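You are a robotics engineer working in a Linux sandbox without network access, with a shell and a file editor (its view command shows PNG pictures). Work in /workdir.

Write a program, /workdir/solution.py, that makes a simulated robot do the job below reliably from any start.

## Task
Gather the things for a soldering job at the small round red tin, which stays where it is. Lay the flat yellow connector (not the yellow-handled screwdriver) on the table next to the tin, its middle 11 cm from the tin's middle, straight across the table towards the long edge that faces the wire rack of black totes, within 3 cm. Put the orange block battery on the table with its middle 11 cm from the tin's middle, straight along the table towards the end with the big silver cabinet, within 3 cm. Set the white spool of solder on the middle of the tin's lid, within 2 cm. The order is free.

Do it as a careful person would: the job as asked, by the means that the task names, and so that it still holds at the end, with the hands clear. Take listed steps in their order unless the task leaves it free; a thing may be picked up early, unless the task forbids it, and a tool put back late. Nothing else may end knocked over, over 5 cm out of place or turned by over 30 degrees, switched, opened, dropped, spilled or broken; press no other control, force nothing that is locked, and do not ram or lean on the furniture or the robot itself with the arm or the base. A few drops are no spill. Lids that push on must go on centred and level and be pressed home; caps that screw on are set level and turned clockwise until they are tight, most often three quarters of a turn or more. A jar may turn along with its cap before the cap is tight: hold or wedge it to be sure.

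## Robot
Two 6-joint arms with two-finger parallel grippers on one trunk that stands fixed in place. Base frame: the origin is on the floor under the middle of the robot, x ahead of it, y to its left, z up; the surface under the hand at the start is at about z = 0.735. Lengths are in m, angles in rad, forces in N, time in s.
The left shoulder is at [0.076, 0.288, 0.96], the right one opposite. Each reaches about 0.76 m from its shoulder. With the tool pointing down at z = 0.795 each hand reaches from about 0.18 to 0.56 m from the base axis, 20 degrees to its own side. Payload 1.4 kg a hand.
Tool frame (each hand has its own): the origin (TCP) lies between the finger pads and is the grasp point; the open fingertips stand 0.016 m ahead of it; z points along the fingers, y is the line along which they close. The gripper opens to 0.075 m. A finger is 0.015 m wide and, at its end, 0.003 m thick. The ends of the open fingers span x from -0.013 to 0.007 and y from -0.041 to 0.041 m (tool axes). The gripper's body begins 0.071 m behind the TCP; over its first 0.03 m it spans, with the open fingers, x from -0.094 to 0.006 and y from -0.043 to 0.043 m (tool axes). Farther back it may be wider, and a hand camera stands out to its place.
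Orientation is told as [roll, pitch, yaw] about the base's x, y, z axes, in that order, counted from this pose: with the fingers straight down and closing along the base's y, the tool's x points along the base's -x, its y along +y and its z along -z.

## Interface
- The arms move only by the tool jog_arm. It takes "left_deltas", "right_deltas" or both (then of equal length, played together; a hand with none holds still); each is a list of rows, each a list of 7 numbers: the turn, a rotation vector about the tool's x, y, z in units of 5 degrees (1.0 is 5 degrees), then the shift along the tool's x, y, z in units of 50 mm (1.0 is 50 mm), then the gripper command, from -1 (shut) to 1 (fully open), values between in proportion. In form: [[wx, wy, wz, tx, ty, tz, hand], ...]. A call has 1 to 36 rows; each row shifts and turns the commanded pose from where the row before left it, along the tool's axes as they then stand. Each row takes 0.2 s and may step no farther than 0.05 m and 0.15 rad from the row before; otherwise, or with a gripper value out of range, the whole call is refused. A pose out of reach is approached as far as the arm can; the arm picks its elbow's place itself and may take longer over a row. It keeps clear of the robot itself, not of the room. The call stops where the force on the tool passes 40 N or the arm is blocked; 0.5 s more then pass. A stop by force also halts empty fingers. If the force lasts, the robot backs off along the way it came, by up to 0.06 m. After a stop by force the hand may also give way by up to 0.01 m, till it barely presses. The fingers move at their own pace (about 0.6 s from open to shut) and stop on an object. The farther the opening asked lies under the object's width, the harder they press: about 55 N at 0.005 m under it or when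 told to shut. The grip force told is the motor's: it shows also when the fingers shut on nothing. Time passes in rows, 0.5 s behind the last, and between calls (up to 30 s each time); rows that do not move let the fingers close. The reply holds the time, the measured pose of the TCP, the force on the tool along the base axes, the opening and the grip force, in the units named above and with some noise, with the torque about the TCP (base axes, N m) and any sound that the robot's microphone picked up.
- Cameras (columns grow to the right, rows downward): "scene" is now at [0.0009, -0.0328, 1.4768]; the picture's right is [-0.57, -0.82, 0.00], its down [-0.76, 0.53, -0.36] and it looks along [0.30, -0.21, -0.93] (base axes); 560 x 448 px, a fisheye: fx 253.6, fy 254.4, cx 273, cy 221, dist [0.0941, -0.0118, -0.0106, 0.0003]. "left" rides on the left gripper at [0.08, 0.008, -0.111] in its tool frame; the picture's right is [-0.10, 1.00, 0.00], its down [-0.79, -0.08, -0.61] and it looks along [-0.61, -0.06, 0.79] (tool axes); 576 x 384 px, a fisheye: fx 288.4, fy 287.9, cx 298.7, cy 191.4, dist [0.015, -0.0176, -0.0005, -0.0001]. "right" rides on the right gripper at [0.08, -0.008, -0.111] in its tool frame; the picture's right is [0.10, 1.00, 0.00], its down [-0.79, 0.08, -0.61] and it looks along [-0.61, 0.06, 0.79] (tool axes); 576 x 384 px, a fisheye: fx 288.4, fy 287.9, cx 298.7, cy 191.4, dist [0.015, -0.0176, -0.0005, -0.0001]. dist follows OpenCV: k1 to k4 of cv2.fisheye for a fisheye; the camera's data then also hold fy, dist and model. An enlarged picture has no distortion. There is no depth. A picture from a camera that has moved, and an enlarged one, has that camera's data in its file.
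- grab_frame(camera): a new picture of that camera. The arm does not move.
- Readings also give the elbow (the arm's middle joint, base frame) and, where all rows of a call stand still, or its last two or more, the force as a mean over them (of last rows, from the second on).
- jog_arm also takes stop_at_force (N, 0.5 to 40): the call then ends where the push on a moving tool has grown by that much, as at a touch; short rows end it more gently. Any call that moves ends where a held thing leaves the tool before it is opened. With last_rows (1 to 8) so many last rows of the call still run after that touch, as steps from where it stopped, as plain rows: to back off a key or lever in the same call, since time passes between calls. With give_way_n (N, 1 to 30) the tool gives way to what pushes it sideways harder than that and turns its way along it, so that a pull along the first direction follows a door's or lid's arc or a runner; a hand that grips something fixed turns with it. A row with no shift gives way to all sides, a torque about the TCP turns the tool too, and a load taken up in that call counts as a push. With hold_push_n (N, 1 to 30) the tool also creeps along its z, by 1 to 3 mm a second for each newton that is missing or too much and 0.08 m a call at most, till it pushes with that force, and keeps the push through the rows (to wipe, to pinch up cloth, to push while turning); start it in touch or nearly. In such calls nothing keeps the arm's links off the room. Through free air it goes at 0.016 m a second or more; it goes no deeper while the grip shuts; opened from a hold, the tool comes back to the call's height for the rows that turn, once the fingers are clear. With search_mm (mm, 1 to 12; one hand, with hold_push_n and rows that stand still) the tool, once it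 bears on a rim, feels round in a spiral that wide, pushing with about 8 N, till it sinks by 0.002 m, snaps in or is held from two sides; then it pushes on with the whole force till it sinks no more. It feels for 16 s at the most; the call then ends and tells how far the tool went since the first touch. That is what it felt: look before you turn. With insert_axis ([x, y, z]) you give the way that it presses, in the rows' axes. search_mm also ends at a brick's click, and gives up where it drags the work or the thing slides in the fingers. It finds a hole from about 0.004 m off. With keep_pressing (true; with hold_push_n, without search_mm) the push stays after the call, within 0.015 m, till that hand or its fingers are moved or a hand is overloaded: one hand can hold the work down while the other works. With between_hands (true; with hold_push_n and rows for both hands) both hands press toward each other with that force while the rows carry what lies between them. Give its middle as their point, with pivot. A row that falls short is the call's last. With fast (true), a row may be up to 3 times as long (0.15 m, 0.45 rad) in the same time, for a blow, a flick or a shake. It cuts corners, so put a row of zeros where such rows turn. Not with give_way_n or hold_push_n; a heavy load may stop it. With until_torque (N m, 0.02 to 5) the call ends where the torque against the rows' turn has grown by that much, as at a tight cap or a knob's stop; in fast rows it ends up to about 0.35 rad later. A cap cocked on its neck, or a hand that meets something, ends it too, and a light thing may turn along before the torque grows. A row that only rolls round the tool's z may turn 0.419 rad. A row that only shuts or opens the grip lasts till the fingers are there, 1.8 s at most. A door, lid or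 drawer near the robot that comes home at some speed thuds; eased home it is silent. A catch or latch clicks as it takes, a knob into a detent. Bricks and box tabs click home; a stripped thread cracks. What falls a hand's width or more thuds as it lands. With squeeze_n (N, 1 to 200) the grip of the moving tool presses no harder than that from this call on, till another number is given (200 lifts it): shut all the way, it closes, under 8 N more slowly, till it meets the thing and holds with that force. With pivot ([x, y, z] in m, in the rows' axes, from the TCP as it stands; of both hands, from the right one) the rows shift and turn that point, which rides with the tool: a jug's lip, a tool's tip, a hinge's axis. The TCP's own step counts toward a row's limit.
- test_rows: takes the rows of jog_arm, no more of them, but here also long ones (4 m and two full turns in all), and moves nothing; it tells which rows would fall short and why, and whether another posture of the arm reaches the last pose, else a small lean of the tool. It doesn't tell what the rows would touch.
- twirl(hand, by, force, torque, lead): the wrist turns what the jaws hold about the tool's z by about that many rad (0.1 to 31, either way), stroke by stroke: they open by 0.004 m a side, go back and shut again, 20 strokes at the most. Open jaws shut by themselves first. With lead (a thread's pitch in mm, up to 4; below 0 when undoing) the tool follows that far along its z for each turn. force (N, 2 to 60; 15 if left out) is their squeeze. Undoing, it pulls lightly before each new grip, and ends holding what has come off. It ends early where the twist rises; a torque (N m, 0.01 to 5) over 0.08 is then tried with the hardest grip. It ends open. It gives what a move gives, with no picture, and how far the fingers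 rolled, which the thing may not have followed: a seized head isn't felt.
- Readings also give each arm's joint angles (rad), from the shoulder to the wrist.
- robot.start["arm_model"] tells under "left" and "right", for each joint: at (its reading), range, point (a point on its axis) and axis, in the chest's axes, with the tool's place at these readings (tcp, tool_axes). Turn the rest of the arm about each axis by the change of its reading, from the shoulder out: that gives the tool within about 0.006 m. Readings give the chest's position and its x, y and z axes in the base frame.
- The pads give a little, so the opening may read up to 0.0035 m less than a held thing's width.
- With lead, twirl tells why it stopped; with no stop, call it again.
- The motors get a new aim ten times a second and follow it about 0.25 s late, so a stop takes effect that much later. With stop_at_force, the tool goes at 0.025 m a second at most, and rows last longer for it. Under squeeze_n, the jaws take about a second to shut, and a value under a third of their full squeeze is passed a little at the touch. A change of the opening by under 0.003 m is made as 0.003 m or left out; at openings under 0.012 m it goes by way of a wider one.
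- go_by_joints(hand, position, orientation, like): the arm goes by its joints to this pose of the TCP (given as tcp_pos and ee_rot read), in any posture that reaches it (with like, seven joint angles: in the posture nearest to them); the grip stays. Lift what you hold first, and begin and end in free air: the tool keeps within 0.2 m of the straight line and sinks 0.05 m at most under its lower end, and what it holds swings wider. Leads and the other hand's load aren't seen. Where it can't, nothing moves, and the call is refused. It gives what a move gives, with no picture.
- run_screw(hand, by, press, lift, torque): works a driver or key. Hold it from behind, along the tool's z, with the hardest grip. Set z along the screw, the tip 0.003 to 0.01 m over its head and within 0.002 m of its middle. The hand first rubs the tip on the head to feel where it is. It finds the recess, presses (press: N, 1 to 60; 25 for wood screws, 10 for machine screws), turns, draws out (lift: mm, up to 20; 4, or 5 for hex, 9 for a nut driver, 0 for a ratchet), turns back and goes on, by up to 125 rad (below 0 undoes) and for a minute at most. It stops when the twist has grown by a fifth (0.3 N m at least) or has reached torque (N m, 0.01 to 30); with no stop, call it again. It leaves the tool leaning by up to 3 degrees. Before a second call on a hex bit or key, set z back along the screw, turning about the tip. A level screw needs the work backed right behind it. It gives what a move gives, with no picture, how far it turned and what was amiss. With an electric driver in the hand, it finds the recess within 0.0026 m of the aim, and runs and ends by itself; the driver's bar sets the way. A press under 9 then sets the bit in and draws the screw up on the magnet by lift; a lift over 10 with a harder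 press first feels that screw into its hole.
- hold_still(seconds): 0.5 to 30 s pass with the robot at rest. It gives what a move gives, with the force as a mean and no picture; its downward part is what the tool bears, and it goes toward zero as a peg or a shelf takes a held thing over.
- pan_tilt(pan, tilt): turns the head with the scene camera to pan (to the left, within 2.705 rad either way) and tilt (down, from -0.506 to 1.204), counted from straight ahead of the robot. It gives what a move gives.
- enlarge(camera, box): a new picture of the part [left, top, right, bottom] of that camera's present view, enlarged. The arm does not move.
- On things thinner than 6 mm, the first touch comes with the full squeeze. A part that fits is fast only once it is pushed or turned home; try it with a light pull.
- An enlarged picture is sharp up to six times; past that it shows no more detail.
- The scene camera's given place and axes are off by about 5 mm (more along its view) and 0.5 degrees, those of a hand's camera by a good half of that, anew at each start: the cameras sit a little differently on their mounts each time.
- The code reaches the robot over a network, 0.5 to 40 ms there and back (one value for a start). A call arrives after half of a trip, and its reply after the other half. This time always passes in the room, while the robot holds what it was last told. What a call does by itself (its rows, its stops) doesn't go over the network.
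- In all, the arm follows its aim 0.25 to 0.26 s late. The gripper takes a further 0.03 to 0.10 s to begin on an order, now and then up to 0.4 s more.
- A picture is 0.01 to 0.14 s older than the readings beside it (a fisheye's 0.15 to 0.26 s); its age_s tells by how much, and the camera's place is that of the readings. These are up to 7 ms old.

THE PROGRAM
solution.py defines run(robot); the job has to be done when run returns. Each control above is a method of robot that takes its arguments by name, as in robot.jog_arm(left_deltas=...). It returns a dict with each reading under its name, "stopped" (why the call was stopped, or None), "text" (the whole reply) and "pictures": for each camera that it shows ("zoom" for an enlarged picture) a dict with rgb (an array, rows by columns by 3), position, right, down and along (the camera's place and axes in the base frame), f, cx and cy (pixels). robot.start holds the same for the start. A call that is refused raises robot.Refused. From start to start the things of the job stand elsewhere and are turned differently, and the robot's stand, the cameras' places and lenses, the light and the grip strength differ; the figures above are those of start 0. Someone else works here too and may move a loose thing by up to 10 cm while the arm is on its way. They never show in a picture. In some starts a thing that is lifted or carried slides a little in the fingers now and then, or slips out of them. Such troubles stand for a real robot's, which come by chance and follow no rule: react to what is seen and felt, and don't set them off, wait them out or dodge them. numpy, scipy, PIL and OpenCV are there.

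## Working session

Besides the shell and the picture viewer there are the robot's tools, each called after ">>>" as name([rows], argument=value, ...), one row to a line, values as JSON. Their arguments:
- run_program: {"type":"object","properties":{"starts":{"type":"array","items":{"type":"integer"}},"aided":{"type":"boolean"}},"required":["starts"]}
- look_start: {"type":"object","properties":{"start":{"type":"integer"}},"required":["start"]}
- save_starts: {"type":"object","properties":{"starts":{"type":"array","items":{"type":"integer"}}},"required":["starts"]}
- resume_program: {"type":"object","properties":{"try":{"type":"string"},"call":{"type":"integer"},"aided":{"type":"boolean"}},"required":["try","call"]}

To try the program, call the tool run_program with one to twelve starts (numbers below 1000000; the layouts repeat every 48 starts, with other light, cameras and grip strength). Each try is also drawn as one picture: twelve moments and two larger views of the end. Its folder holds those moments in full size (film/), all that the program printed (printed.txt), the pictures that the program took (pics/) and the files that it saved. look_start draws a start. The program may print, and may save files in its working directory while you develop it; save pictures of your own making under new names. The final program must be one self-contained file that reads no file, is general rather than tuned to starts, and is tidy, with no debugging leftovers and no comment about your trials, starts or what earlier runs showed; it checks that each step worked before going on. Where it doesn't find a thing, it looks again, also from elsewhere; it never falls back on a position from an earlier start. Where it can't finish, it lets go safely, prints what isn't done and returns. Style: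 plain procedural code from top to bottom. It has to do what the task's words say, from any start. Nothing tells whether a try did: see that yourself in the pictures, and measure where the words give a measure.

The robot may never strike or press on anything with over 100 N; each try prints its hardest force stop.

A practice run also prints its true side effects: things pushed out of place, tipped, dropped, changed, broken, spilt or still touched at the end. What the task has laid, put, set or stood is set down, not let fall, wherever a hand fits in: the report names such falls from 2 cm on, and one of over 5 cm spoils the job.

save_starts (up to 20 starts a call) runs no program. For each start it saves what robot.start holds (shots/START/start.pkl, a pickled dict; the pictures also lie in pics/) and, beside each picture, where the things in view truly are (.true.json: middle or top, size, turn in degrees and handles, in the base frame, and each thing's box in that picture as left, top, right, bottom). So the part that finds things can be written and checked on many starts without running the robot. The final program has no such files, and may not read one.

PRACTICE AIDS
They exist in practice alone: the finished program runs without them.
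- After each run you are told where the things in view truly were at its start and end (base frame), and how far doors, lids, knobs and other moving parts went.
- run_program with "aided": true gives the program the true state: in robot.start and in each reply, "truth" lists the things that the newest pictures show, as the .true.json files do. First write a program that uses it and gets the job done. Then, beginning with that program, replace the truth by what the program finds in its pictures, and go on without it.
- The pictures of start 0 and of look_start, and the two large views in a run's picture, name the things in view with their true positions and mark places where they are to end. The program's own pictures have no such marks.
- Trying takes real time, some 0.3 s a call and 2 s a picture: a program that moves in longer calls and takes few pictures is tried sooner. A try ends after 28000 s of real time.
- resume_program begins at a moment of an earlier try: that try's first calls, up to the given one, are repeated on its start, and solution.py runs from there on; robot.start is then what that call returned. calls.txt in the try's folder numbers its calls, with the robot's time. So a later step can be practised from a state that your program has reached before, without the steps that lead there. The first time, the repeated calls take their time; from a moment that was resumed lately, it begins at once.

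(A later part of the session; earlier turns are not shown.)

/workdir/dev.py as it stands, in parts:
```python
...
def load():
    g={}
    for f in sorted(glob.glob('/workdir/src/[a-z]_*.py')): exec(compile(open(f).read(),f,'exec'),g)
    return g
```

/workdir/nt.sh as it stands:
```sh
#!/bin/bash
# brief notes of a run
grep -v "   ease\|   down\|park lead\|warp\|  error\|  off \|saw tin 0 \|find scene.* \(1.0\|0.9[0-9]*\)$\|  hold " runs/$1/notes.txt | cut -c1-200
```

View /workdir/runs/031_start107/film.png

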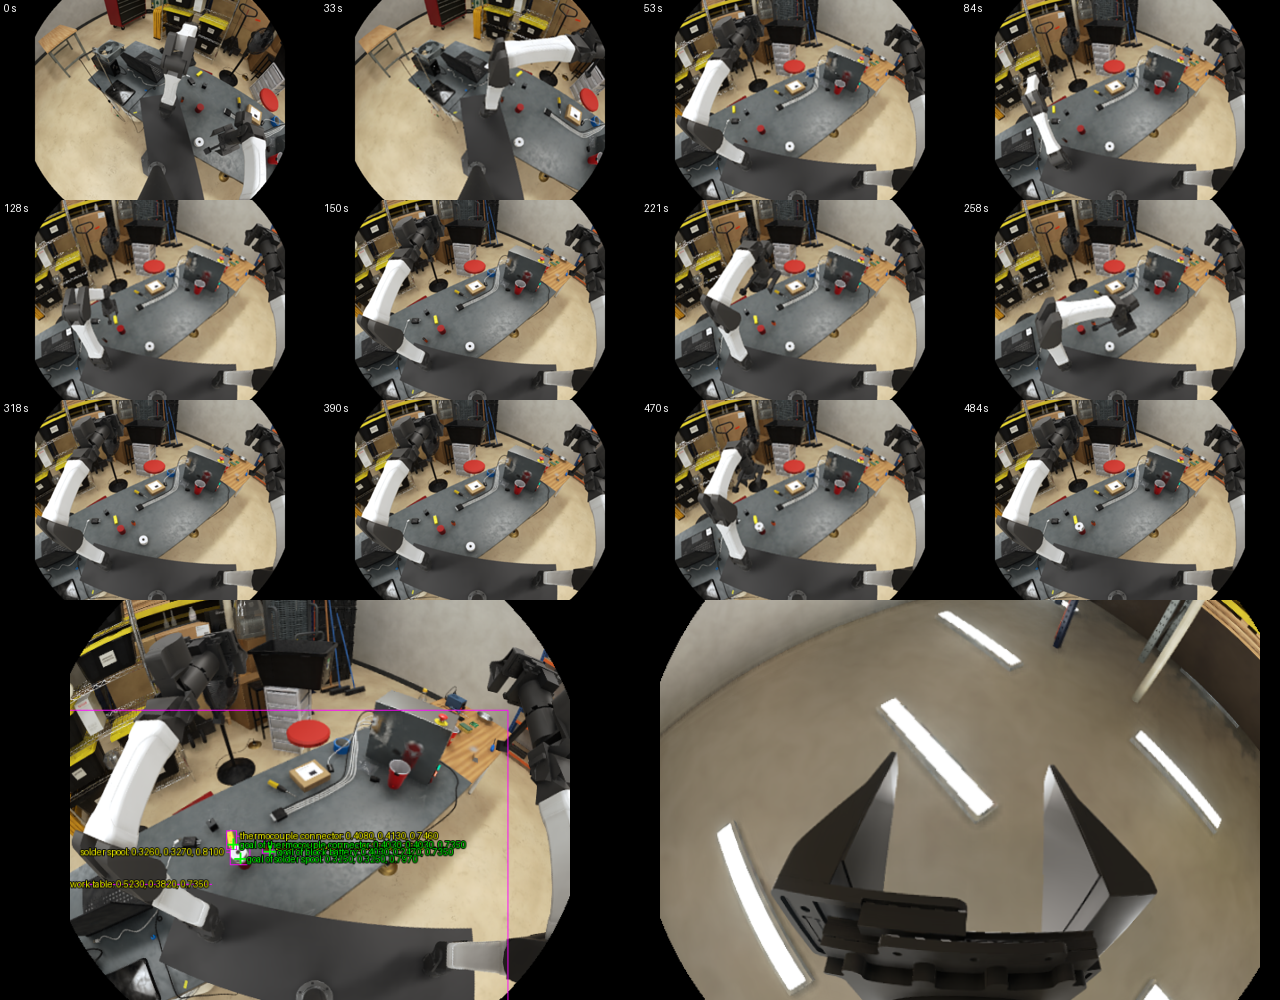

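View /workdir/runs/031_start116/fits.jpg

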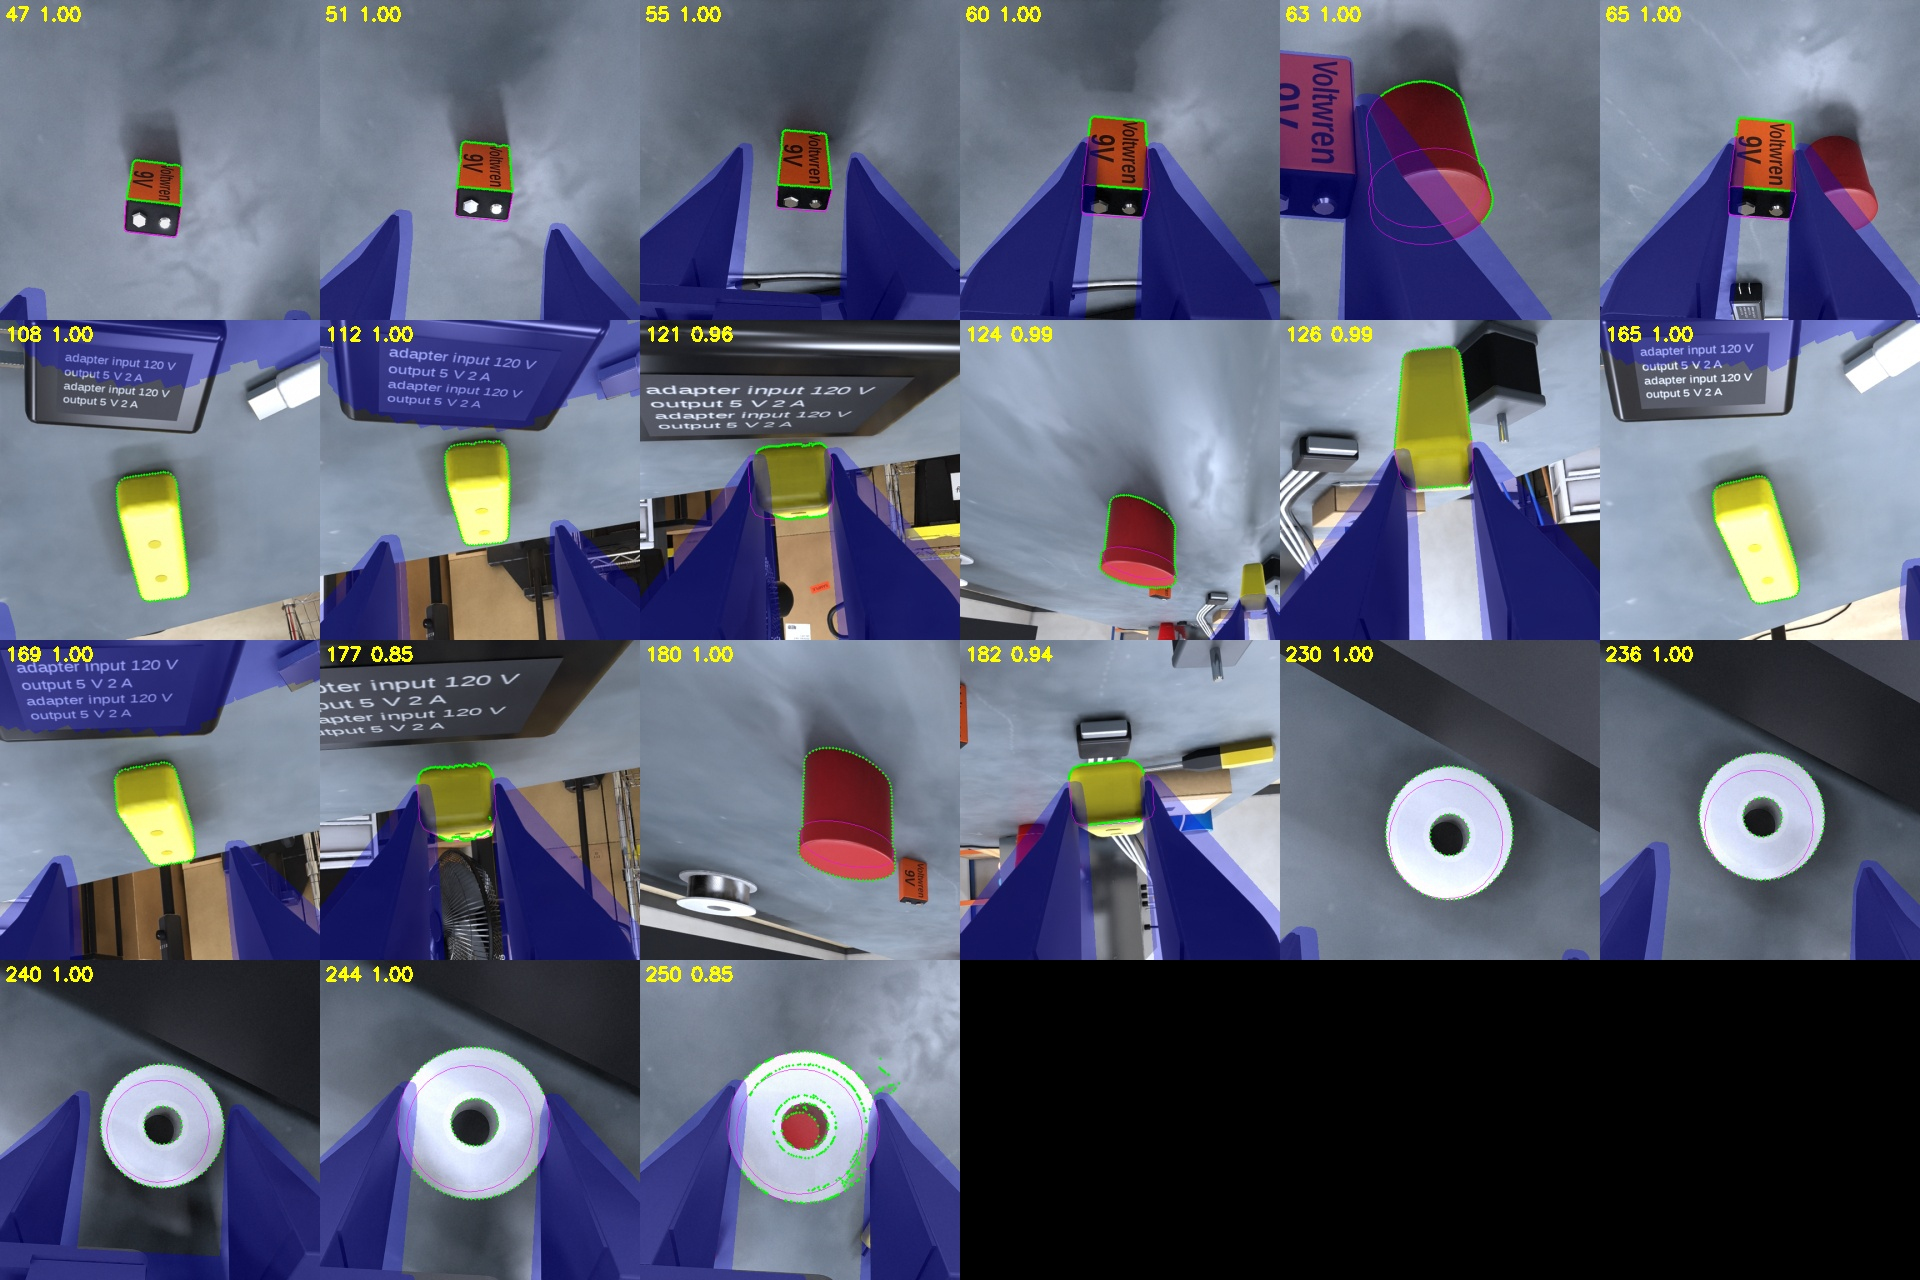

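```bash
cd /workdir && awk -F'[][]' '$2>=118 && $2<=150' runs/031_start116/notes.txt | cut -c1-170; ./nt.sh 031_start107 | grep -v "saw\|find" | cut -c1-170
```

```text
[118]   grip 0.0251 60.0
[121]   hold 0.81 [ 0.2 -0.7 -3.9  2.8  2.5  3.6]
[121]   hold 0.81 [ 0.2 -0.7 -3.9  2.8  2.5  3.6]
[121]   hold 0.83 [-0.1 -0.7 -3.4  2.5  2.3  3.6]
[121]   hold 0.74 [ 2.1 -0.6 -4.7 -1.  13.5  0.4]
[121]   hold 0.9 [-1.  -0.6 -2.1 -0.2  0.6  1. ]
[121]   hold 0.9 [-1.  -0.6 -2.1 -0.2  0.6  1. ]
[121]   hold 0.91 [-1.4 -0.6 -1.4 -0.2  0.5  1. ]
[121]   hold 0.77 [ 3.6 -0.8 -8.2 -2.5 13.8  1.7]
[121]   hold 0.81 [ 0.7 -0.5 -4.6  0.6  2.9 -0.8]
[121]   hold 0.81 [ 0.7 -0.5 -4.6  0.6  2.9 -0.8]
[121]   hold 0.83 [-1.3 -0.9 -1.1  2.5  1.6  1.2]
[121]   hold 0.71 [ 2.3 -0.5 -4.8  0.2 13.6 -0.2]
[121]   held at [705.9  26.3 764.8] yaw -14   0.91
[121]   placing 0.8 [498.9 -84.7 756. ] head -59 tilt 44 bank -1
[124]   saw tin (0.99, 'colour', array([ 2.4,  2.8, -4.6,  0.6, -1.8, -0.4,  0. ,  0. ,  0. ]))
[124]   error [  2.1   2.3 -18. ] [ 4.   2.  -0.5]
[126]   hold 0.09 [ 9.8 -0.5 13.9 -1.  -3.6 -0.6]
[126]   hold 0.07 [10.2 -0.5 13.7 -0.4 -3.8 -1.5]
[126]   hold 0.07 [12.2 -0.6 14.1 -0.1 -5.8 -1.7]
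[126]   hold 0.75 [ 7.7 -0.6 11.4  0.1 48.  -0.6]
[126]   hold 0.08 [ 9.9 -0.5 13.7 -0.9 -3.6 -1. ]
[126]   hold 0.07 [10.2 -0.5 13.6 -0.5 -3.8 -1.5]
[126]   hold 0.08 [11.9 -0.6 14.4 -0.  -5.7 -1.7]
[126]   hold 0.74 [ 7.7 -0.6 11.4  0.1 48.  -0.6]
[126]   held at [510.2 -96.1 794. ] yaw -60 LYING  0.75
[126]   placing inf [ 471.9 -109.8  751.3] head 0 tilt 84 bank -0
[126] SETBACK there is no room to set the connector down
[127]    ease [-19.3   3.5 113.9] [-0.2 -0.1 -0.6] lead [ 1.9  4.4 -4.8] [-0.2  0.6  0.2]
[128]    ease [ 6.8 -1.7 17.2] [-1.2 -2.3 -0.1] lead [ -5.8   6.6 -22.1] [-8.6  3.   2.1]
[129]    ease [ 7.7 -1.8 16.8] [-1.3 -2.6 -0. ] lead [ -9.1   7.3 -27.3] [2.1 0.2 3. ]
[130]    ease [ 8.  -2.6 16.4] [-1.2 -2.3 -0.1] lead [-12.1   8.8 -30.4] [-7.1  2.9  4. ]
[131] STOP left None [ 3.3 -0.9  3.6] [-15.4  10.  -30.7]
[133]    down [690.4  27.9 802.1] lead [-0.6  0.9 -3.9] [-4.9  2.3  0.3]
[134]    down [690.5  27.8 802. ] lead [-0.7  1.  -5.8] [-3.3  1.   1.2]
[135]    down [690.8  28.  801.2] lead [-1.   0.8 -7. ] [-8.8  4.4  1.4]
[136]    down [690.9  27.5 801.2] lead [-1.1  1.3 -9. ] [-6.6  2.9  1.4]
[137]    down [692.4  27.6 801.2] lead [ -2.6   1.2 -11. ] [ 3.3 -1.3  1.6]
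[138]    down [692.   27.4 800.9] lead [ -2.2   1.4 -12.7] [-5.8  2.   2.3]
[147] find scene spool [ 179.2 -238.1  750.5] yaw 1  1.0
[148] find scene tin [ 403.1 -109.7  764.5] yaw 2  0.97
[149] find scene battery [ 402.3 -221.   759. ] yaw -35  1.0
[150] find scene connector [717.2  13.3 746. ] yaw -15  1.0
[150]   off connector [204.1 124.4   0. ]
[150]   off battery [ 0.6 -1.4  0. ]
[150]   off spool [-223.9 -128.4  -59. ]
[20] rack 45.2 [np.int64(5958), np.int64(0)]
[40] plan connector left cost 1.1 (place 0.1) [461.4 648.5 756.4] head 31 tilt 18 bank 0 pad [0. 0. 5.] open 54 gaps [27.5 65.5 74.4] spare 35 -> [403.4 399.9 756.4] head
[44] plan connector left cost 1.0 (place 0.1) [456.2 648.3 757. ] head 28 tilt 12 bank 0 pad [-5.6 -0.   5. ] open 54 gaps [40.6 67.7 77.3] spare 34 -> [399.1 397.4 757. 
[53]   grip 0.0252 54.9
[56]   held at [460.4 649.2 767. ] yaw 29   0.83
[56]   placing 0.1 [398.4 397.9 756.2] head 30 tilt 13 bank 0
[58]   unseen tin hidden
[60]   held at [405.6 402.1 831.2] yaw 30   0.82
[60]   placing 0.07 [398.3 397.8 757. ] head 30 tilt 14 bank 0
[76]   touch [ 2.6 -0.5 -0.2]
[100] plan battery left cost 0.9 (place 0.0) [227.5 421.7 768.5] head -24 tilt -9 bank 0 pad [0. 0. 2.] open 56 gaps [29.3 27.5 89. ] spare 276 -> [406.4 247.9 768.5] hea
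[105]   both 0.99 [ 8.9 -5.3  1.5 -1.9  2.7  1.7  0.7  2.2  1.1]
[105] plan battery left cost 0.9 (place 0.0) [228.1 423.8 768.5] head -23 tilt -9 bank 0 pad [0. 0. 2.] open 56 gaps [30.1 26.9 89. ] spare 294 -> [406.4 247.9 768.5] hea
[110]   both 0.71 [ 1.8 -1.1 -0.6 -0.1  0.2 -0.3  0.5 -0.1 -0.1]
[116]   grip 0.0252 54.8
[119]   held at [240.8 424.2 799.9] yaw 66   0.92
[119]   placing 0.05 [406.8 248.3 764.6] head -19 tilt -10 bank 2
[121]   unseen tin hidden
[123]   held at [408.7 249.2 849.3] yaw 70   0.97
[123]   placing 0.02 [406.8 248.8 764.7] head -19 tilt -10 bank 1
[137]   touch [ 0.3 -1.1  0. ]
[161] plan spool left cost 1.4 (place 0.3) [254.7 103.7 762.5] head -60 tilt 0 bank 0 pad [0. 0. 5.] open 75 gaps [39.4 47.  85.5] spare 214 -> [329.1 328.3 821.5] head -
[165] plan spool left cost 1.5 (place 0.5) [253.8 101.5 759.7] head -60 tilt -3 bank 0 pad [0. 0. 2.] open 75 gaps [41.8 49.4 83. ] spare 209 -> [329.4 328.1 818.7] head 
[178]   grip 0.0555 55.0
[181]   held at [252.5 100.1 784.9] yaw 3   0.8
[181]   placing 0.81 [331.1 328.1 816.5] head -53 tilt -3 bank -0
[182] STOP left stopped in row 9 (left hand): the held thing left the tool; the commanded pose is now the measured one [-0.6 -1.8 -2.3] [ 39.5 172.6  36.1]
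[183] SETBACK stopped in row 9 (left hand): the held thing left the tool; the commanded pose is now the measured one
[206] plan spool right cost 2.0 (place 0.4) [291.4 144.8 759.8] head 70 tilt 51 bank 0 pad [0. 0. 8.] open 75 gaps [74.2 66.1 20.6] spare 192 -> [328.  316.6 819.9] head 
[211]   both 0.84 [-2.7 19.6 10.9  3.4 -6.3  1.9  0.6 -2.1  1.2]
[211] plan spool right cost 2.3 (place 0.4) [292.  142.6 759.8] head 70 tilt 51 bank 0 pad [0. 0. 8.] open 75 gaps [74.8 66.7 20.6] spare 190 -> [327.8 316.6 819.9] head 
[215]   both 0.83 [ 3.1  2.3 -3.1 -0.2 -0.4  0.3  0.3  1.8 -0.7]
[221]   both 0.64 [ 1.7 -3.7  4.2 -0.1  0.  -0.6  0.5  0.5 -0.4]
[229]   grip 0.0536 55.2
[232]   held at [294.1 147.5 784.3] yaw 0   0.55
[232]   placing 0.9 [326.5 313.8 817.8] head 68 tilt 48 bank 3
[233] STOP right stopped in row 5 (right hand): the held thing left the tool; the commanded pose is now the measured one [0.2 0.1 0.2] [ 38.7 181.4  23.6]
[234] SETBACK stopped in row 5 (right hand): the held thing left the tool; the commanded pose is now the measured one
[257] plan spool left cost 2.2 (place 0.3) [255.8  94.8 760.3] head -0 tilt -15 bank 0 pad [0. 0. 2.] open 75 gaps [31.  92.1 69.5] spare 172 -> [328.9 324.4 819.3] head 
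[262]   both 0.99 [ 9.1  6.7  0.4  3.   2.4  1.7 -2.5 -0.7  0.5]
[262] plan spool left cost 2.3 (place 0.3) [253.3  94.1 760.3] head -0 tilt -15 bank 0 pad [0. 0. 2.] open 75 gaps [28.7 93.7 69.5] spare 189 -> [328.9 324.4 819.3] head 
[267]   both 1.0 [ 1.9  2.8  0.6  0.   0.1  0.2 -0.2  0.2 -0.1]
[272]   grip 0.0551 55.0
[275]   held at [252.   96.4 781.1] yaw -0   0.75
[275]   placing 0.47 [329.1 325.7 818.5] head 0 tilt -15 bank -0
[280]   held at [327.3 310.1 851.3] yaw -1   0.75
[280]   placing 0.53 [329.1 325.7 818. ] head 1 tilt -15 bank -0
[296]   touch [-0.   1.3 -1.2]
```

```bash
cd /workdir && for d in runs/0*; do if [ -f $d/notes.txt ] && grep -q "left the tool" $d/notes.txt; then echo == $d; grep -B40 "STOP.*left the tool" $d/notes.txt | grep "grip \|held at\|STOP\|plan " | cut -c1-170; fi; done; cat runs/031_start107/calls.txt | sed -n 176,186p
```

```text
== runs/012_start18
[112] plan connector left cost 7.4 (place 0.8) [713.5 100.3 755.7] head 2 tilt 48 bank -10 pad [-27.7   0.    8. ] open 54 gaps [ 9.2 30.1 20.1] spare 5 -> [507.5  31.1 7
[112] plan spool right cost 3.2 (place 1.1) [194.9 -49.4 760.5] head -10 tilt -39 bank 0 pad [0. 0. 2.] open 75 gaps [29.8 67.  21.5] spare 147 -> [411.2  -2.3 819.5] hea
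[116] plan spool right cost 2.9 (place 0.6) [193.7 -49.  766.5] head -10 tilt -39 bank 0 pad [0. 0. 8.] open 75 gaps [30.3 68.2 27.5] spare 159 -> [411.4  -2.1 825.5] hea
[128]   grip 0.0551 56.8
[129] STOP right stopped in row 4 (right hand): the held thing left the tool; the commanded pose is now the measured one [ 0.5 -0.4 -0.9] [0.  1.9 3.7]
== runs/020_start58
[202] plan spool left cost 1.4 (place 0.3) [311.3 -24.3 761.2] head -50 tilt 15 bank 0 pad [0. 0. 5.] open 75 gaps [55.4 29.7 93.3] spare 143 -> [403.3 -52.4 820.2] head 
[207] plan spool left cost 1.5 (place 0.1) [311.  -23.6 764.5] head -50 tilt 12 bank 0 pad [0. 0. 8.] open 75 gaps [55.4 28.8 97.7] spare 134 -> [403.6 -52.5 823.5] head 
[221]   grip 0.0556 56.9
[222] STOP left stopped in row 4 (left hand): the held thing left the tool; the commanded pose is now the measured one [-1.8  1.1 -1.4] [ 1.6 -2.9  6.9]
[261]   grip 0.0562 56.8
[264]   held at [317.3 -15.4 775.8] yaw 2  err [-3.7 -5.4] trueyaw 24.0 dz 0.8 tilt 1 truetilt 2 0.76
[265] STOP left stopped in row 5 (left hand): the held thing left the tool; the commanded pose is now the measured one [0.1 0.  0.3] [ 90.4 -42.   21.9]
== runs/020_start69
[145] plan connector left cost 8.4 (place 0.9) [737.1 105.4 754.9] head -30 tilt 54 bank 10 pad [-27.7   0.    8. ] open 54 gaps [19.3 31.   6.9] spare 2 -> [513.2 -13.4 
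[148] plan connector left cost 8.0 (place 0.8) [730.  104.9 755.3] head -30 tilt 51 bank 10 pad [-33.3  -0.    8. ] open 54 gaps [21.  29.8 15.2] spare 6 -> [510.3  -8.8 
[165]   grip 0.0255 54.2
[168]   held at [763.4  80.5 762. ] yaw -27  err [8.4 3.5] trueyaw -120.0 dz 1.0 tilt 9 truetilt 8 0.42
[169] STOP left stopped in row 18 (left hand): the held thing left the tool; the commanded pose is now the measured one [0.5 0.2 0.2] [-100.7  -27.1    6. ]
== runs/027_start54
[272]   grip 0.0546 55.8
[275]   held at [ 231.5 -164.7  786.9] yaw -4  err [ 9.5 10.3] trueyaw 102.0 dz -0.1 tilt 1 truetilt 0 0.95
[276] STOP right stopped in row 16 (right hand): the held thing left the tool; the commanded pose is now the measured one [-0.3 -0.1 -0.3] [55.8 35.   0.7]
== runs/031_start104
[167] plan spool left cost 1.3 (place 0.2) [440.1  88.  762. ] head -10 tilt 6 bank 0 pad [0. 0. 5.] open 75 gaps [65.9 32.  84. ] spare 81 -> [394.  260.3 821. ] head -1
[171] plan spool left cost 1.3 (place 0.2) [441.6  86.2 762.3] head -10 tilt 3 bank 0 pad [0. 0. 5.] open 75 gaps [65.6 32.9 84.8] spare 64 -> [394.3 260.2 821.3] head -9
[183]   grip 0.0562 53.3
[184] STOP left stopped in row 4 (left hand): the held thing left the tool; the commanded pose is now the measured one [-0.9  0.1 -0.6] [ 3.4 -1.7  8.3]
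== runs/031_start107
[178]   grip 0.0555 55.0
[181]   held at [252.5 100.1 784.9] yaw 3   0.8
[182] STOP left stopped in row 9 (left hand): the held thing left the tool; the commanded pose is now the measured one [-0.6 -1.8 -2.3] [ 39.5 172.6  36.1]
[206] plan spool right cost 2.0 (place 0.4) [291.4 144.8 759.8] head 70 tilt 51 bank 0 pad [0. 0. 8.] open 75 gaps [74.2 66.1 20.6] spare 192 -> [328.  316.6 819.9] head 
[211] plan spool right cost 2.3 (place 0.4) [292.  142.6 759.8] head 70 tilt 51 bank 0 pad [0. 0. 8.] open 75 gaps [74.8 66.7 20.6] spare 190 -> [327.8 316.6 819.9] head 
[229]   grip 0.0536 55.2
[232]   held at [294.1 147.5 784.3] yaw 0   0.55
[233] STOP right stopped in row 5 (right hand): the held thing left the tool; the commanded pose is now the measured one [0.2 0.1 0.2] [ 38.7 181.4  23.6]
176 284.7 s jog_arm
177 286.1 s jog_arm
178 287.6 s jog_arm
179 288.6 s hold_still
180 288.6 s enlarge
181 291.9 s jog_arm
182 292.7 s go_by_joints
183 294.8 s jog_arm
184 297.3 s jog_arm
185 305.0 s jog_arm
186 308.1 s jog_arm
```

```bash
cd /workdir && cat > t30.py <<'E'
import glob,re,sys,numpy as np
for d in sorted(glob.glob('runs/0[23]*')):
    try: L=open(d+'/notes.txt').read().splitlines()
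    except: continue
    kind=None; out=[]; holds=[]
    for l in L:
        m=re.search(r'saw (spool|battery|connector)',l)
        if m: kind=m.group(1)
        m=re.search(r'grip (0\.\d+)',l)
        if m: out.append(f'\n   {kind[:4]} w{float(m.group(1))*1000:.1f}')
        m=re.search(r'hold (-?[\d.]+) \[(.*)\]',l)
        if m: holds.append((float(m.group(1)),np.array(m.group(2).split(),float)))
        if 'held at' in l:
            if holds:
                s,v=max(holds,key=lambda h:h[0])
                big=np.abs(v[[0,2]]).max()>5 or abs(v[4])>12
                out.append(f' ({s:.1f}: {v[0]:.0f} {v[2]:.0f} r{v[4]:.0f}){"*" if big and s>.4 else ""}')
            holds=[]
        if 'STOP' in l and 'left the tool' in l: out.append(' SLIP')
    print(d[5:],''.join(out).replace('\n  ',' |'))
E
python t30.py
```

```text
020_start54  | batt w25.2 (0.9: -1 -2 r0) (1.0: -0 -0 r-0) | conn w34.4
020_start58  | batt w25.2 (0.9: -1 -2 r-0) (0.9: 0 2 r0) | conn w25.2 (0.1: -1 -1 r4) (0.8: -4 0 r1) | spoo w55.6 SLIP | spoo w56.2 (0.8: 1 -1 r-1) SLIP | spoo w56.2 (0.8: 2 -2 r-0) (0.8: 0 -0 r0)
020_start60  | batt w16.1 (0.9: 1 -1 r1) (1.0: 0 -0 r-0) | conn w25.2 (0.8: -3 -0 r-2) (0.8: -1 2 r12)* | spoo w56.9 (0.8: 0 -1 r-0) (0.8: 1 -0 r-2)
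020_start62  | batt w16.2 (0.9: 0 -0 r0) (0.9: -0 0 r-0) | conn w25.4 (0.8: 3 -1 r-1) (0.6: 0 1 r-0) | spoo w57.0 | spoo w56.6 (0.7: 0 -1 r-0) (0.8: -0 -0 r-0)
020_start69  | batt w16.0 (1.0: -1 -0 r-0) (1.0: -0 -0 r-0) | conn w25.5 (0.4: -5 2 r-2) SLIP | conn w25.1 (0.4: -2 -6 r6) (0.9: 1 -2 r-0) | spoo w55.9 | spoo w55.9 | spoo w55.9 (0.8: -0 -1 r-0) (0.8: -1 1 r3)
020_start76  | batt w16.1 (0.9: -0 0 r0) (0.9: 0 0 r0) | conn w29.8 | conn w25.1 (0.3: -5 2 r3)
020_start77  | batt w25.1 (1.0: 0 0 r0) (1.0: -0 0 r0) | conn w25.1 (0.8: -0 -4 r10) (0.7: -2 6 r0)* | spoo w55.5 (0.8: -0 -0 r-0) (0.8: 0 -0 r-0)
020_start83  | batt w25.1 (0.8: 3 12 r-3)* (1.0: -0 1 r0) | conn w25.3 (0.4: -2 6 r0)* (0.2: 3 -2 r-0) | spoo w56.4 (0.9: -0 -0 r-0) (0.9: -0 0 r0)
027_start52  | batt w25.2 (0.9: 1 -2 r-0) (1.0: 0 -0 r-0) | conn w25.2 (0.7: -2 0 r5) | spoo w56.0 (0.8: 0 -0 r-0) (0.4: 2 -3 r-3)
027_start54  | batt w24.9 (0.9: 3 7 r-5)* (1.0: -1 1 r0) | spoo w54.6 (0.9: -1 0 r-0) SLIP | spoo w56.0 (0.8: 2 -1 r-0) (0.8: 0 -0 r0) | conn w25.2 (0.8: -4 2 r-1) (0.9: 2 -0 r0)
027_start58  | batt w25.2 (0.9: 1 -1 r-0) (1.0: 0 1 r-0) | conn w25.2 (0.1: -3 -2 r-0) (0.8: 2 -7 r4)* | spoo w55.4 (0.8: 0 -0 r-0) (0.8: -0 -0 r0)
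027_start62  | batt w16.2 (0.9: 0 -1 r0) (1.0: -1 1 r0) | conn w25.2 (0.9: 2 -0 r0) (0.6: 1 1 r1) | spoo w55.6 (0.8: -1 -0 r-0) (0.8: 0 -0 r0)
027_start69  | batt w16.0 (1.0: -1 -1 r-1) (1.0: 0 -1 r2) | conn w25.5 (0.6: -6 3 r-2)* (0.7: -4 6 r4)* | spoo w55.5 (0.8: 0 -1 r-0) (0.8: 0 0 r0)
027_start76  | batt w16.1 (0.9: -1 -1 r0) (0.9: 0 -1 r-0) | conn w25.1 (0.8: -7 2 r2)* | spoo w54.9 (0.3: 2 -2 r-0) (0.5: 2 -1 r-2)
030_start100  | batt w25.2 (0.9: 1 -1 r-0) (0.9: -0 -1 r-0) | conn w25.3 (-0.0: -0 -2 r-2) (0.5: -6 4 r5)* | spoo w56.1 (0.8: 0 -1 r-0) (0.5: 2 -4 r-2)
030_start124  | batt w16.0 (0.9: -1 -2 r0) (0.9: -0 -1 r1) | conn w25.3 (-0.0: -3 -3 r2) (0.7: -0 -3 r4) | spoo w56.6 (0.8: 0 0 r0) (0.8: 1 -1 r0)
030_start54  | batt w24.9 (0.9: -1 -3 r-0) (1.0: 0 0 r-0) | conn w31.9 | spoo w54.9 (0.9: -1 -0 r-0) (0.8: 0 1 r0) | conn w33.6 | conn w33.6 | conn w25.2 (0.8: -5 5 r3) (0.8: -2 4 r-3)
031_start104  | conn w25.0 (0.9: -0 -1 r0) (0.9: -0 0 r-0) | batt w25.0 (0.9: -0 -0 r-0) (1.0: -0 1 r0) | spoo w56.2 SLIP | spoo w55.3 (0.6: -1 -8 r-8)* (0.2: 8 -17 r-4)
031_start105  | conn w25.1 (0.8: -0 -0 r0) (0.9: -0 0 r0) | batt w25.1 (1.0: 0 0 r0) (0.9: -1 0 r0) | spoo w56.1 (0.8: 0 -2 r-0) (0.8: 0 0 r0)
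031_start107  | conn w25.2 (0.8: -0 -2 r0) (0.8: 0 1 r2) | batt w25.2 (0.9: 0 0 r-0) (1.0: -0 0 r0) | spoo w55.5 (0.8: -1 -1 r-0) SLIP | spoo w53.6 (0.6: -2 1 r-6) SLIP | spoo w55.1 (0.8: -0 -0 r0) (0.8: 0 -0 r0)
031_start112  | conn w25.1 (0.8: 0 -2 r1) (0.9: 0 0 r-0) | batt w16.1 (1.0: -0 -0 r-0) (1.0: -0 0 r-0) | spoo w55.8 (0.8: 1 -0 r0) (0.8: 1 -1 r0)
031_start115  | batt w16.1 (0.9: -0 -0 r0) (1.0: 0 -1 r-0) | conn w25.1 (0.9: 2 -2 r-0) (1.0: 0 1 r-1) | spoo w56.4 (0.8: -0 -1 r-0) (0.5: 1 -1 r-2)
031_start116  | batt w25.1 (0.9: 0 0 r0) (1.0: -1 0 r0) | conn w25.1 (0.9: -1 -1 r0) (0.8: 8 11 r48)* | conn w25.1 (0.7: 0 -4 r2) (0.8: -3 9 r5)* | spoo w56.7 (0.9: -0 -1 r0) (0.8: -2 -1 r0)
031_start96  | batt w16.2 (0.9: 1 -1 r-0) (1.0: 0 0 r0) | conn w25.2 (0.9: -6 3 r2)* (0.9: 0 2 r-0) | spoo w55.6 (0.7: 0 -0 r-1) (0.8: 0 -0 r0)
031_start99  | batt w25.2 (0.9: -0 -1 r-0) (0.9: 2 2 r-2) | conn w25.2 (0.7: 3 -6 r-1)* (0.5: 2 2 r5) | spoo w56.4 (0.8: 0 -0 r-0) (0.4: 3 -4 r1)
```

```bash
cd /workdir && cat > t31.py <<'E'
import pickle,sys,numpy as np
np.set_printoptions(precision=1,suppress=True,linewidth=200)
for run in ['031_start104','031_start107','020_start58','027_start54','012_start18']:
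    L=pickle.load(open(f'runs/{run}/log.pkl','rb'))
    for i,(n,k,r) in enumerate(L):
        if r.get('stopped') and 'left the tool' in r['stopped']:
            h='left' if 'left_deltas' in k else 'right'
            print(run,i)
            for j in range(i-4,i+3):
                n,k,r=L[j]
                if h+'_tcp_pos' in r:
                    tr=[t for t in r.get('truth',[]) or [] if 'spool' in t['name']]
                    print('  ',j,n,len(k.get(h+'_deltas',[])),'t',r['t'],np.array(r[h+'_tcp_pos'])*1000,'w',r[h+'_grip_width'],r[h+'_grasp_force'],r[h+'_force'],[ (np.array(t['centre'])*1000,t.get('tilt')) for t in tr], [l for l in r['text'].splitlines() if 'sound' in l or 'hear' in l or 'thud' in l])
E
python t31.py; grep "find scene spool\|saw spool" runs/031_start104/notes.txt | cut -c1-150
```

```text
031_start104 183
   179 hold_still 0 t 280.3 [443.7  74.  761.5] w 0.0751 0.0 [0.9, -0.4, 2.2] [] []
   181 jog_arm 5 t 283.3 [443.5  76.5 759.5] w 0.0751 0.0 [-4.3, 3.3, 0.6] [] []
   182 jog_arm 1 t 284.7 [443.6  77.  759.6] w 0.0562 53.3 [-0.6, 0.3, 0.8] [] []
   183 jog_arm 4 t 286.4 [440.3  79.9 786.9] w 0.0191 0.1 [-0.9, 0.1, -0.6] [] []
   184 go_by_joints 0 t 287.1 [439.9  79.5 786.5] w 0.0 37.1 [0.1, -0.3, -0.2] [] []
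   185 jog_arm 8 t 289.3 [437.6  81.9 860.2] w 0.0 36.7 [-1.5, 1.5, -2.3] [] []
031_start107 181
   177 jog_arm 1 t 286.1 [241.9  88.6 758.4] w 0.0555 55.0 [2.6, -2.2, 0.2] [] []
   178 jog_arm 4 t 287.6 [239.7  91.6 792.2] w 0.0555 55.4 [-0.8, 1.8, -3.3] [] []
   179 hold_still 0 t 288.6 [239.9  91.6 792.3] w 0.0555 54.8 [0.3, 0.2, -3.8] [] []
   181 jog_arm 25 t 291.9 [278.6 143.8 825.8] w 0.0 41.6 [-0.6, -1.8, -2.3] [] []
   182 go_by_joints 0 t 292.7 [278.6 143.4 825.5] w 0.0 42.8 [0.0, -0.6, 0.2] [] []
   183 jog_arm 8 t 294.8 [276.3 146.3 901.8] w 0.0 42.9 [1.6, -2.2, -1.7] [] []
031_start107 232
   228 jog_arm 1 t 368.0 [289.5 118.8 747.6] w 0.0536 55.2 [1.6, 1.9, -0.2] [] []
   229 jog_arm 4 t 369.3 [287.2 113.4 780.3] w 0.0536 54.1 [1.6, 2.2, -4.9] [] []
   230 hold_still 0 t 370.4 [287.  113.3 780.7] w 0.0536 55.0 [2.4, 1.3, -4.0] [] []
   232 jog_arm 35 t 372.9 [285.4 109.  829.2] w 0.0 42.3 [0.2, 0.1, 0.2] [] []
   233 go_by_joints 0 t 373.6 [285.7 108.8 829.2] w 0.0 41.8 [-0.3, -0.5, -0.9] [] []
   234 jog_arm 8 t 375.7 [284.7 105.9 901.5] w 0.0 42.6 [-0.4, -2.4, -3.8] [] []
020_start58 221
   217 jog_arm 1 t 335.1 [309.7 -27.  766.4] w 0.0749 0.0 [0.1, 1.1, -1.5] [(array([318., -23., 750.]), 0)] []
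   218 jog_arm 1 t 335.9 [309.7 -28.4 767.6] w 0.0749 0.1 [0.0, 0.9, -2.5] [(array([318., -23., 750.]), 0)] []
   219 jog_arm 1 t 336.6 [311.3 -30.2 771.8] w 0.0749 0.0 [2.3, -1.0, -3.4] [(array([318., -23., 750.]), 0)] []
   220 jog_arm 1 t 338.0 [310.  -31.  771.8] w 0.0556 56.9 [0.5, 0.8, 0.0] [(array([320., -21., 751.]), 0)] []
   221 jog_arm 4 t 339.7 [310.7 -31.7 811.8] w 0.0 43.3 [-1.8, 1.1, -1.4] [(array([324., -19., 750.]), 0)] []
   222 go_by_joints 0 t 340.4 [310.6 -31.5 811.4] w 0.0 43.4 [-0.5, 0.5, -0.7] [(array([324., -19., 750.]), 0)] []
   223 jog_arm 8 t 342.6 [310.2 -30.  884.3] w 0.0 43.8 [0.7, 0.5, -1.4] [(array([324., -19., 750.]), 0)] []
020_start58 264
   260 jog_arm 1 t 404.5 [315.8 -26.7 768.2] w 0.0562 56.8 [-0.4, -0.9, 2.1] [(array([325., -16., 750.]), 0)] []
   261 jog_arm 4 t 405.8 [311.2 -21.  793.1] w 0.0562 56.6 [0.7, -0.2, -3.8] [(array([321., -10., 775.]), 2)] []
   262 hold_still 0 t 406.9 [311.4 -20.9 793.1] w 0.0562 57.1 [0.1, 0.3, -2.8] [(array([321., -10., 775.]), 2)] []
   264 jog_arm 20 t 410.2 [310.6 -19.3 851.1] w 0.0 43.2 [0.1, 0.0, 0.3] [(array([316., -15., 750.]), 0)] []
   265 go_by_joints 0 t 411.0 [310.7 -19.2 851.1] w 0.0 43.0 [-0.1, -1.1, 0.0] [(array([316., -15., 750.]), 0)] []
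   266 jog_arm 8 t 413.1 [310.2 -17.5 923.6] w 0.0 43.8 [-0.8, 2.5, -3.2] [(array([316., -15., 750.]), 0)] []
027_start54 275
   271 jog_arm 1 t 435.5 [ 219.7 -177.8  765.5] w 0.0546 55.8 [-0.9, -1.3, 1.1] [(array([ 215., -177.,  751.]), 0)] []
   272 jog_arm 4 t 436.9 [ 227.6 -176.9  802.2] w 0.0546 55.5 [-0.4, 1.0, -4.6] [(array([ 222., -175.,  787.]), 0)] []
   273 hold_still 0 t 437.9 [ 227.3 -176.7  802.3] w 0.0546 56.0 [-0.3, 0.0, -3.2] [(array([ 222., -175.,  787.]), 0)] []
   275 jog_arm 27 t 443.3 [ 357.3 -132.4  869.2] w 0.0 43.0 [-0.3, -0.1, -0.3] [(array([ 305., -143.,  750.]), 0)] []
   276 go_by_joints 0 t 444.1 [ 357.3 -132.5  869.2] w 0.0 43.2 [0.3, -0.3, -0.2] [(array([ 305., -143.,  750.]), 0)] []
   277 jog_arm 8 t 446.2 [ 356.8 -133.1  944. ] w 0.0 43.4 [1.1, 0.6, -3.1] [(array([ 305., -143.,  750.]), 0)] []
012_start18 128
   124 hold_still 0 t 170.6 [187.4 -47.  764.6] w 0.0751 0.0 [-2.9, -1.4, 1.3] [(array([192., -49., 750.]), 0)] []
   126 jog_arm 1 t 172.0 [189.5 -44.3 765.1] w 0.0751 0.0 [-2.7, -3.1, 1.4] [(array([192., -49., 750.]), 0)] []
   127 jog_arm 1 t 173.4 [189.5 -44.5 765.3] w 0.0551 56.8 [-1.8, -2.1, 0.7] [(array([192., -47., 751.]), 0)] []
   128 jog_arm 4 t 175.4 [188.  -46.6 800.7] w 0.0 43.9 [0.5, -0.4, -0.9] [(array([192., -47., 750.]), 0)] []
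   129 go_by_joints 0 t 176.2 [188.  -46.6 800.7] w 0.0 44.1 [0.7, 0.5, -0.1] [(array([192., -47., 750.]), 0)] []
   130 jog_arm 8 t 178.3 [186.6 -48.6 876.1] w 0.0 43.8 [0.0, 0.3, -2.5] [(array([192., -47., 750.]), 0)] []
[27] find scene spool [444.8  87.3 750.5] yaw 1  1.0
[89] find scene spool [444.8  87.2 750.5] yaw -1  1.0
[152] find scene spool [444.7  87.2 750.5] yaw -0  1.0
[171]   saw spool (1.0, 'colour', array([-3.9,  9.3,  2.3,  1.4,  0.4,  0.1,  1.1, -1.8, -0.1]))
[175]   saw spool (1.0, 'colour', array([ 0.7,  1.2,  0.3, -0. , -0.4, -0. , -0.2, -0.5,  0.1]))
[181]   saw spool (0.85, 'edges', array([-0.1, -0.4, -0.8, -0.3,  0.2, -0.2,  0.1,  0.3,  0.9]))
[181]   saw spool (0.85, 'edges', array([-0.1, -0.4, -0.8, -0.3,  0.2, -0.2,  0.1,  0.3,  0.9]))
[193] find scene spool [439.2  80.3 750.5] yaw -0  1.0
[211]   saw spool (1.0, 'colour', array([  3.2,   2. , -11. ,   0.4,   0.1,  -0.1,  -0. ,  -0.4,  -0.5]))
[216]   saw spool (1.0, 'colour', array([ 2.5, -1.7, -0.6,  0.5, -0.3, -0.3, -0.4,  0.3,  0.3]))
[222]   saw spool (0.58, 'edges', array([ 4.8,  6.8, -3. , -0.4,  1. , -0.1, -1. , -1.4,  0.6]))
[222]   saw spool (0.58, 'edges', array([ 4.8,  6.8, -3. , -0.4,  1. , -0.1, -1. , -1.4,  0.6]))
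[251] find scene spool [400.9 270.1 809.5] yaw -0  1.0
```

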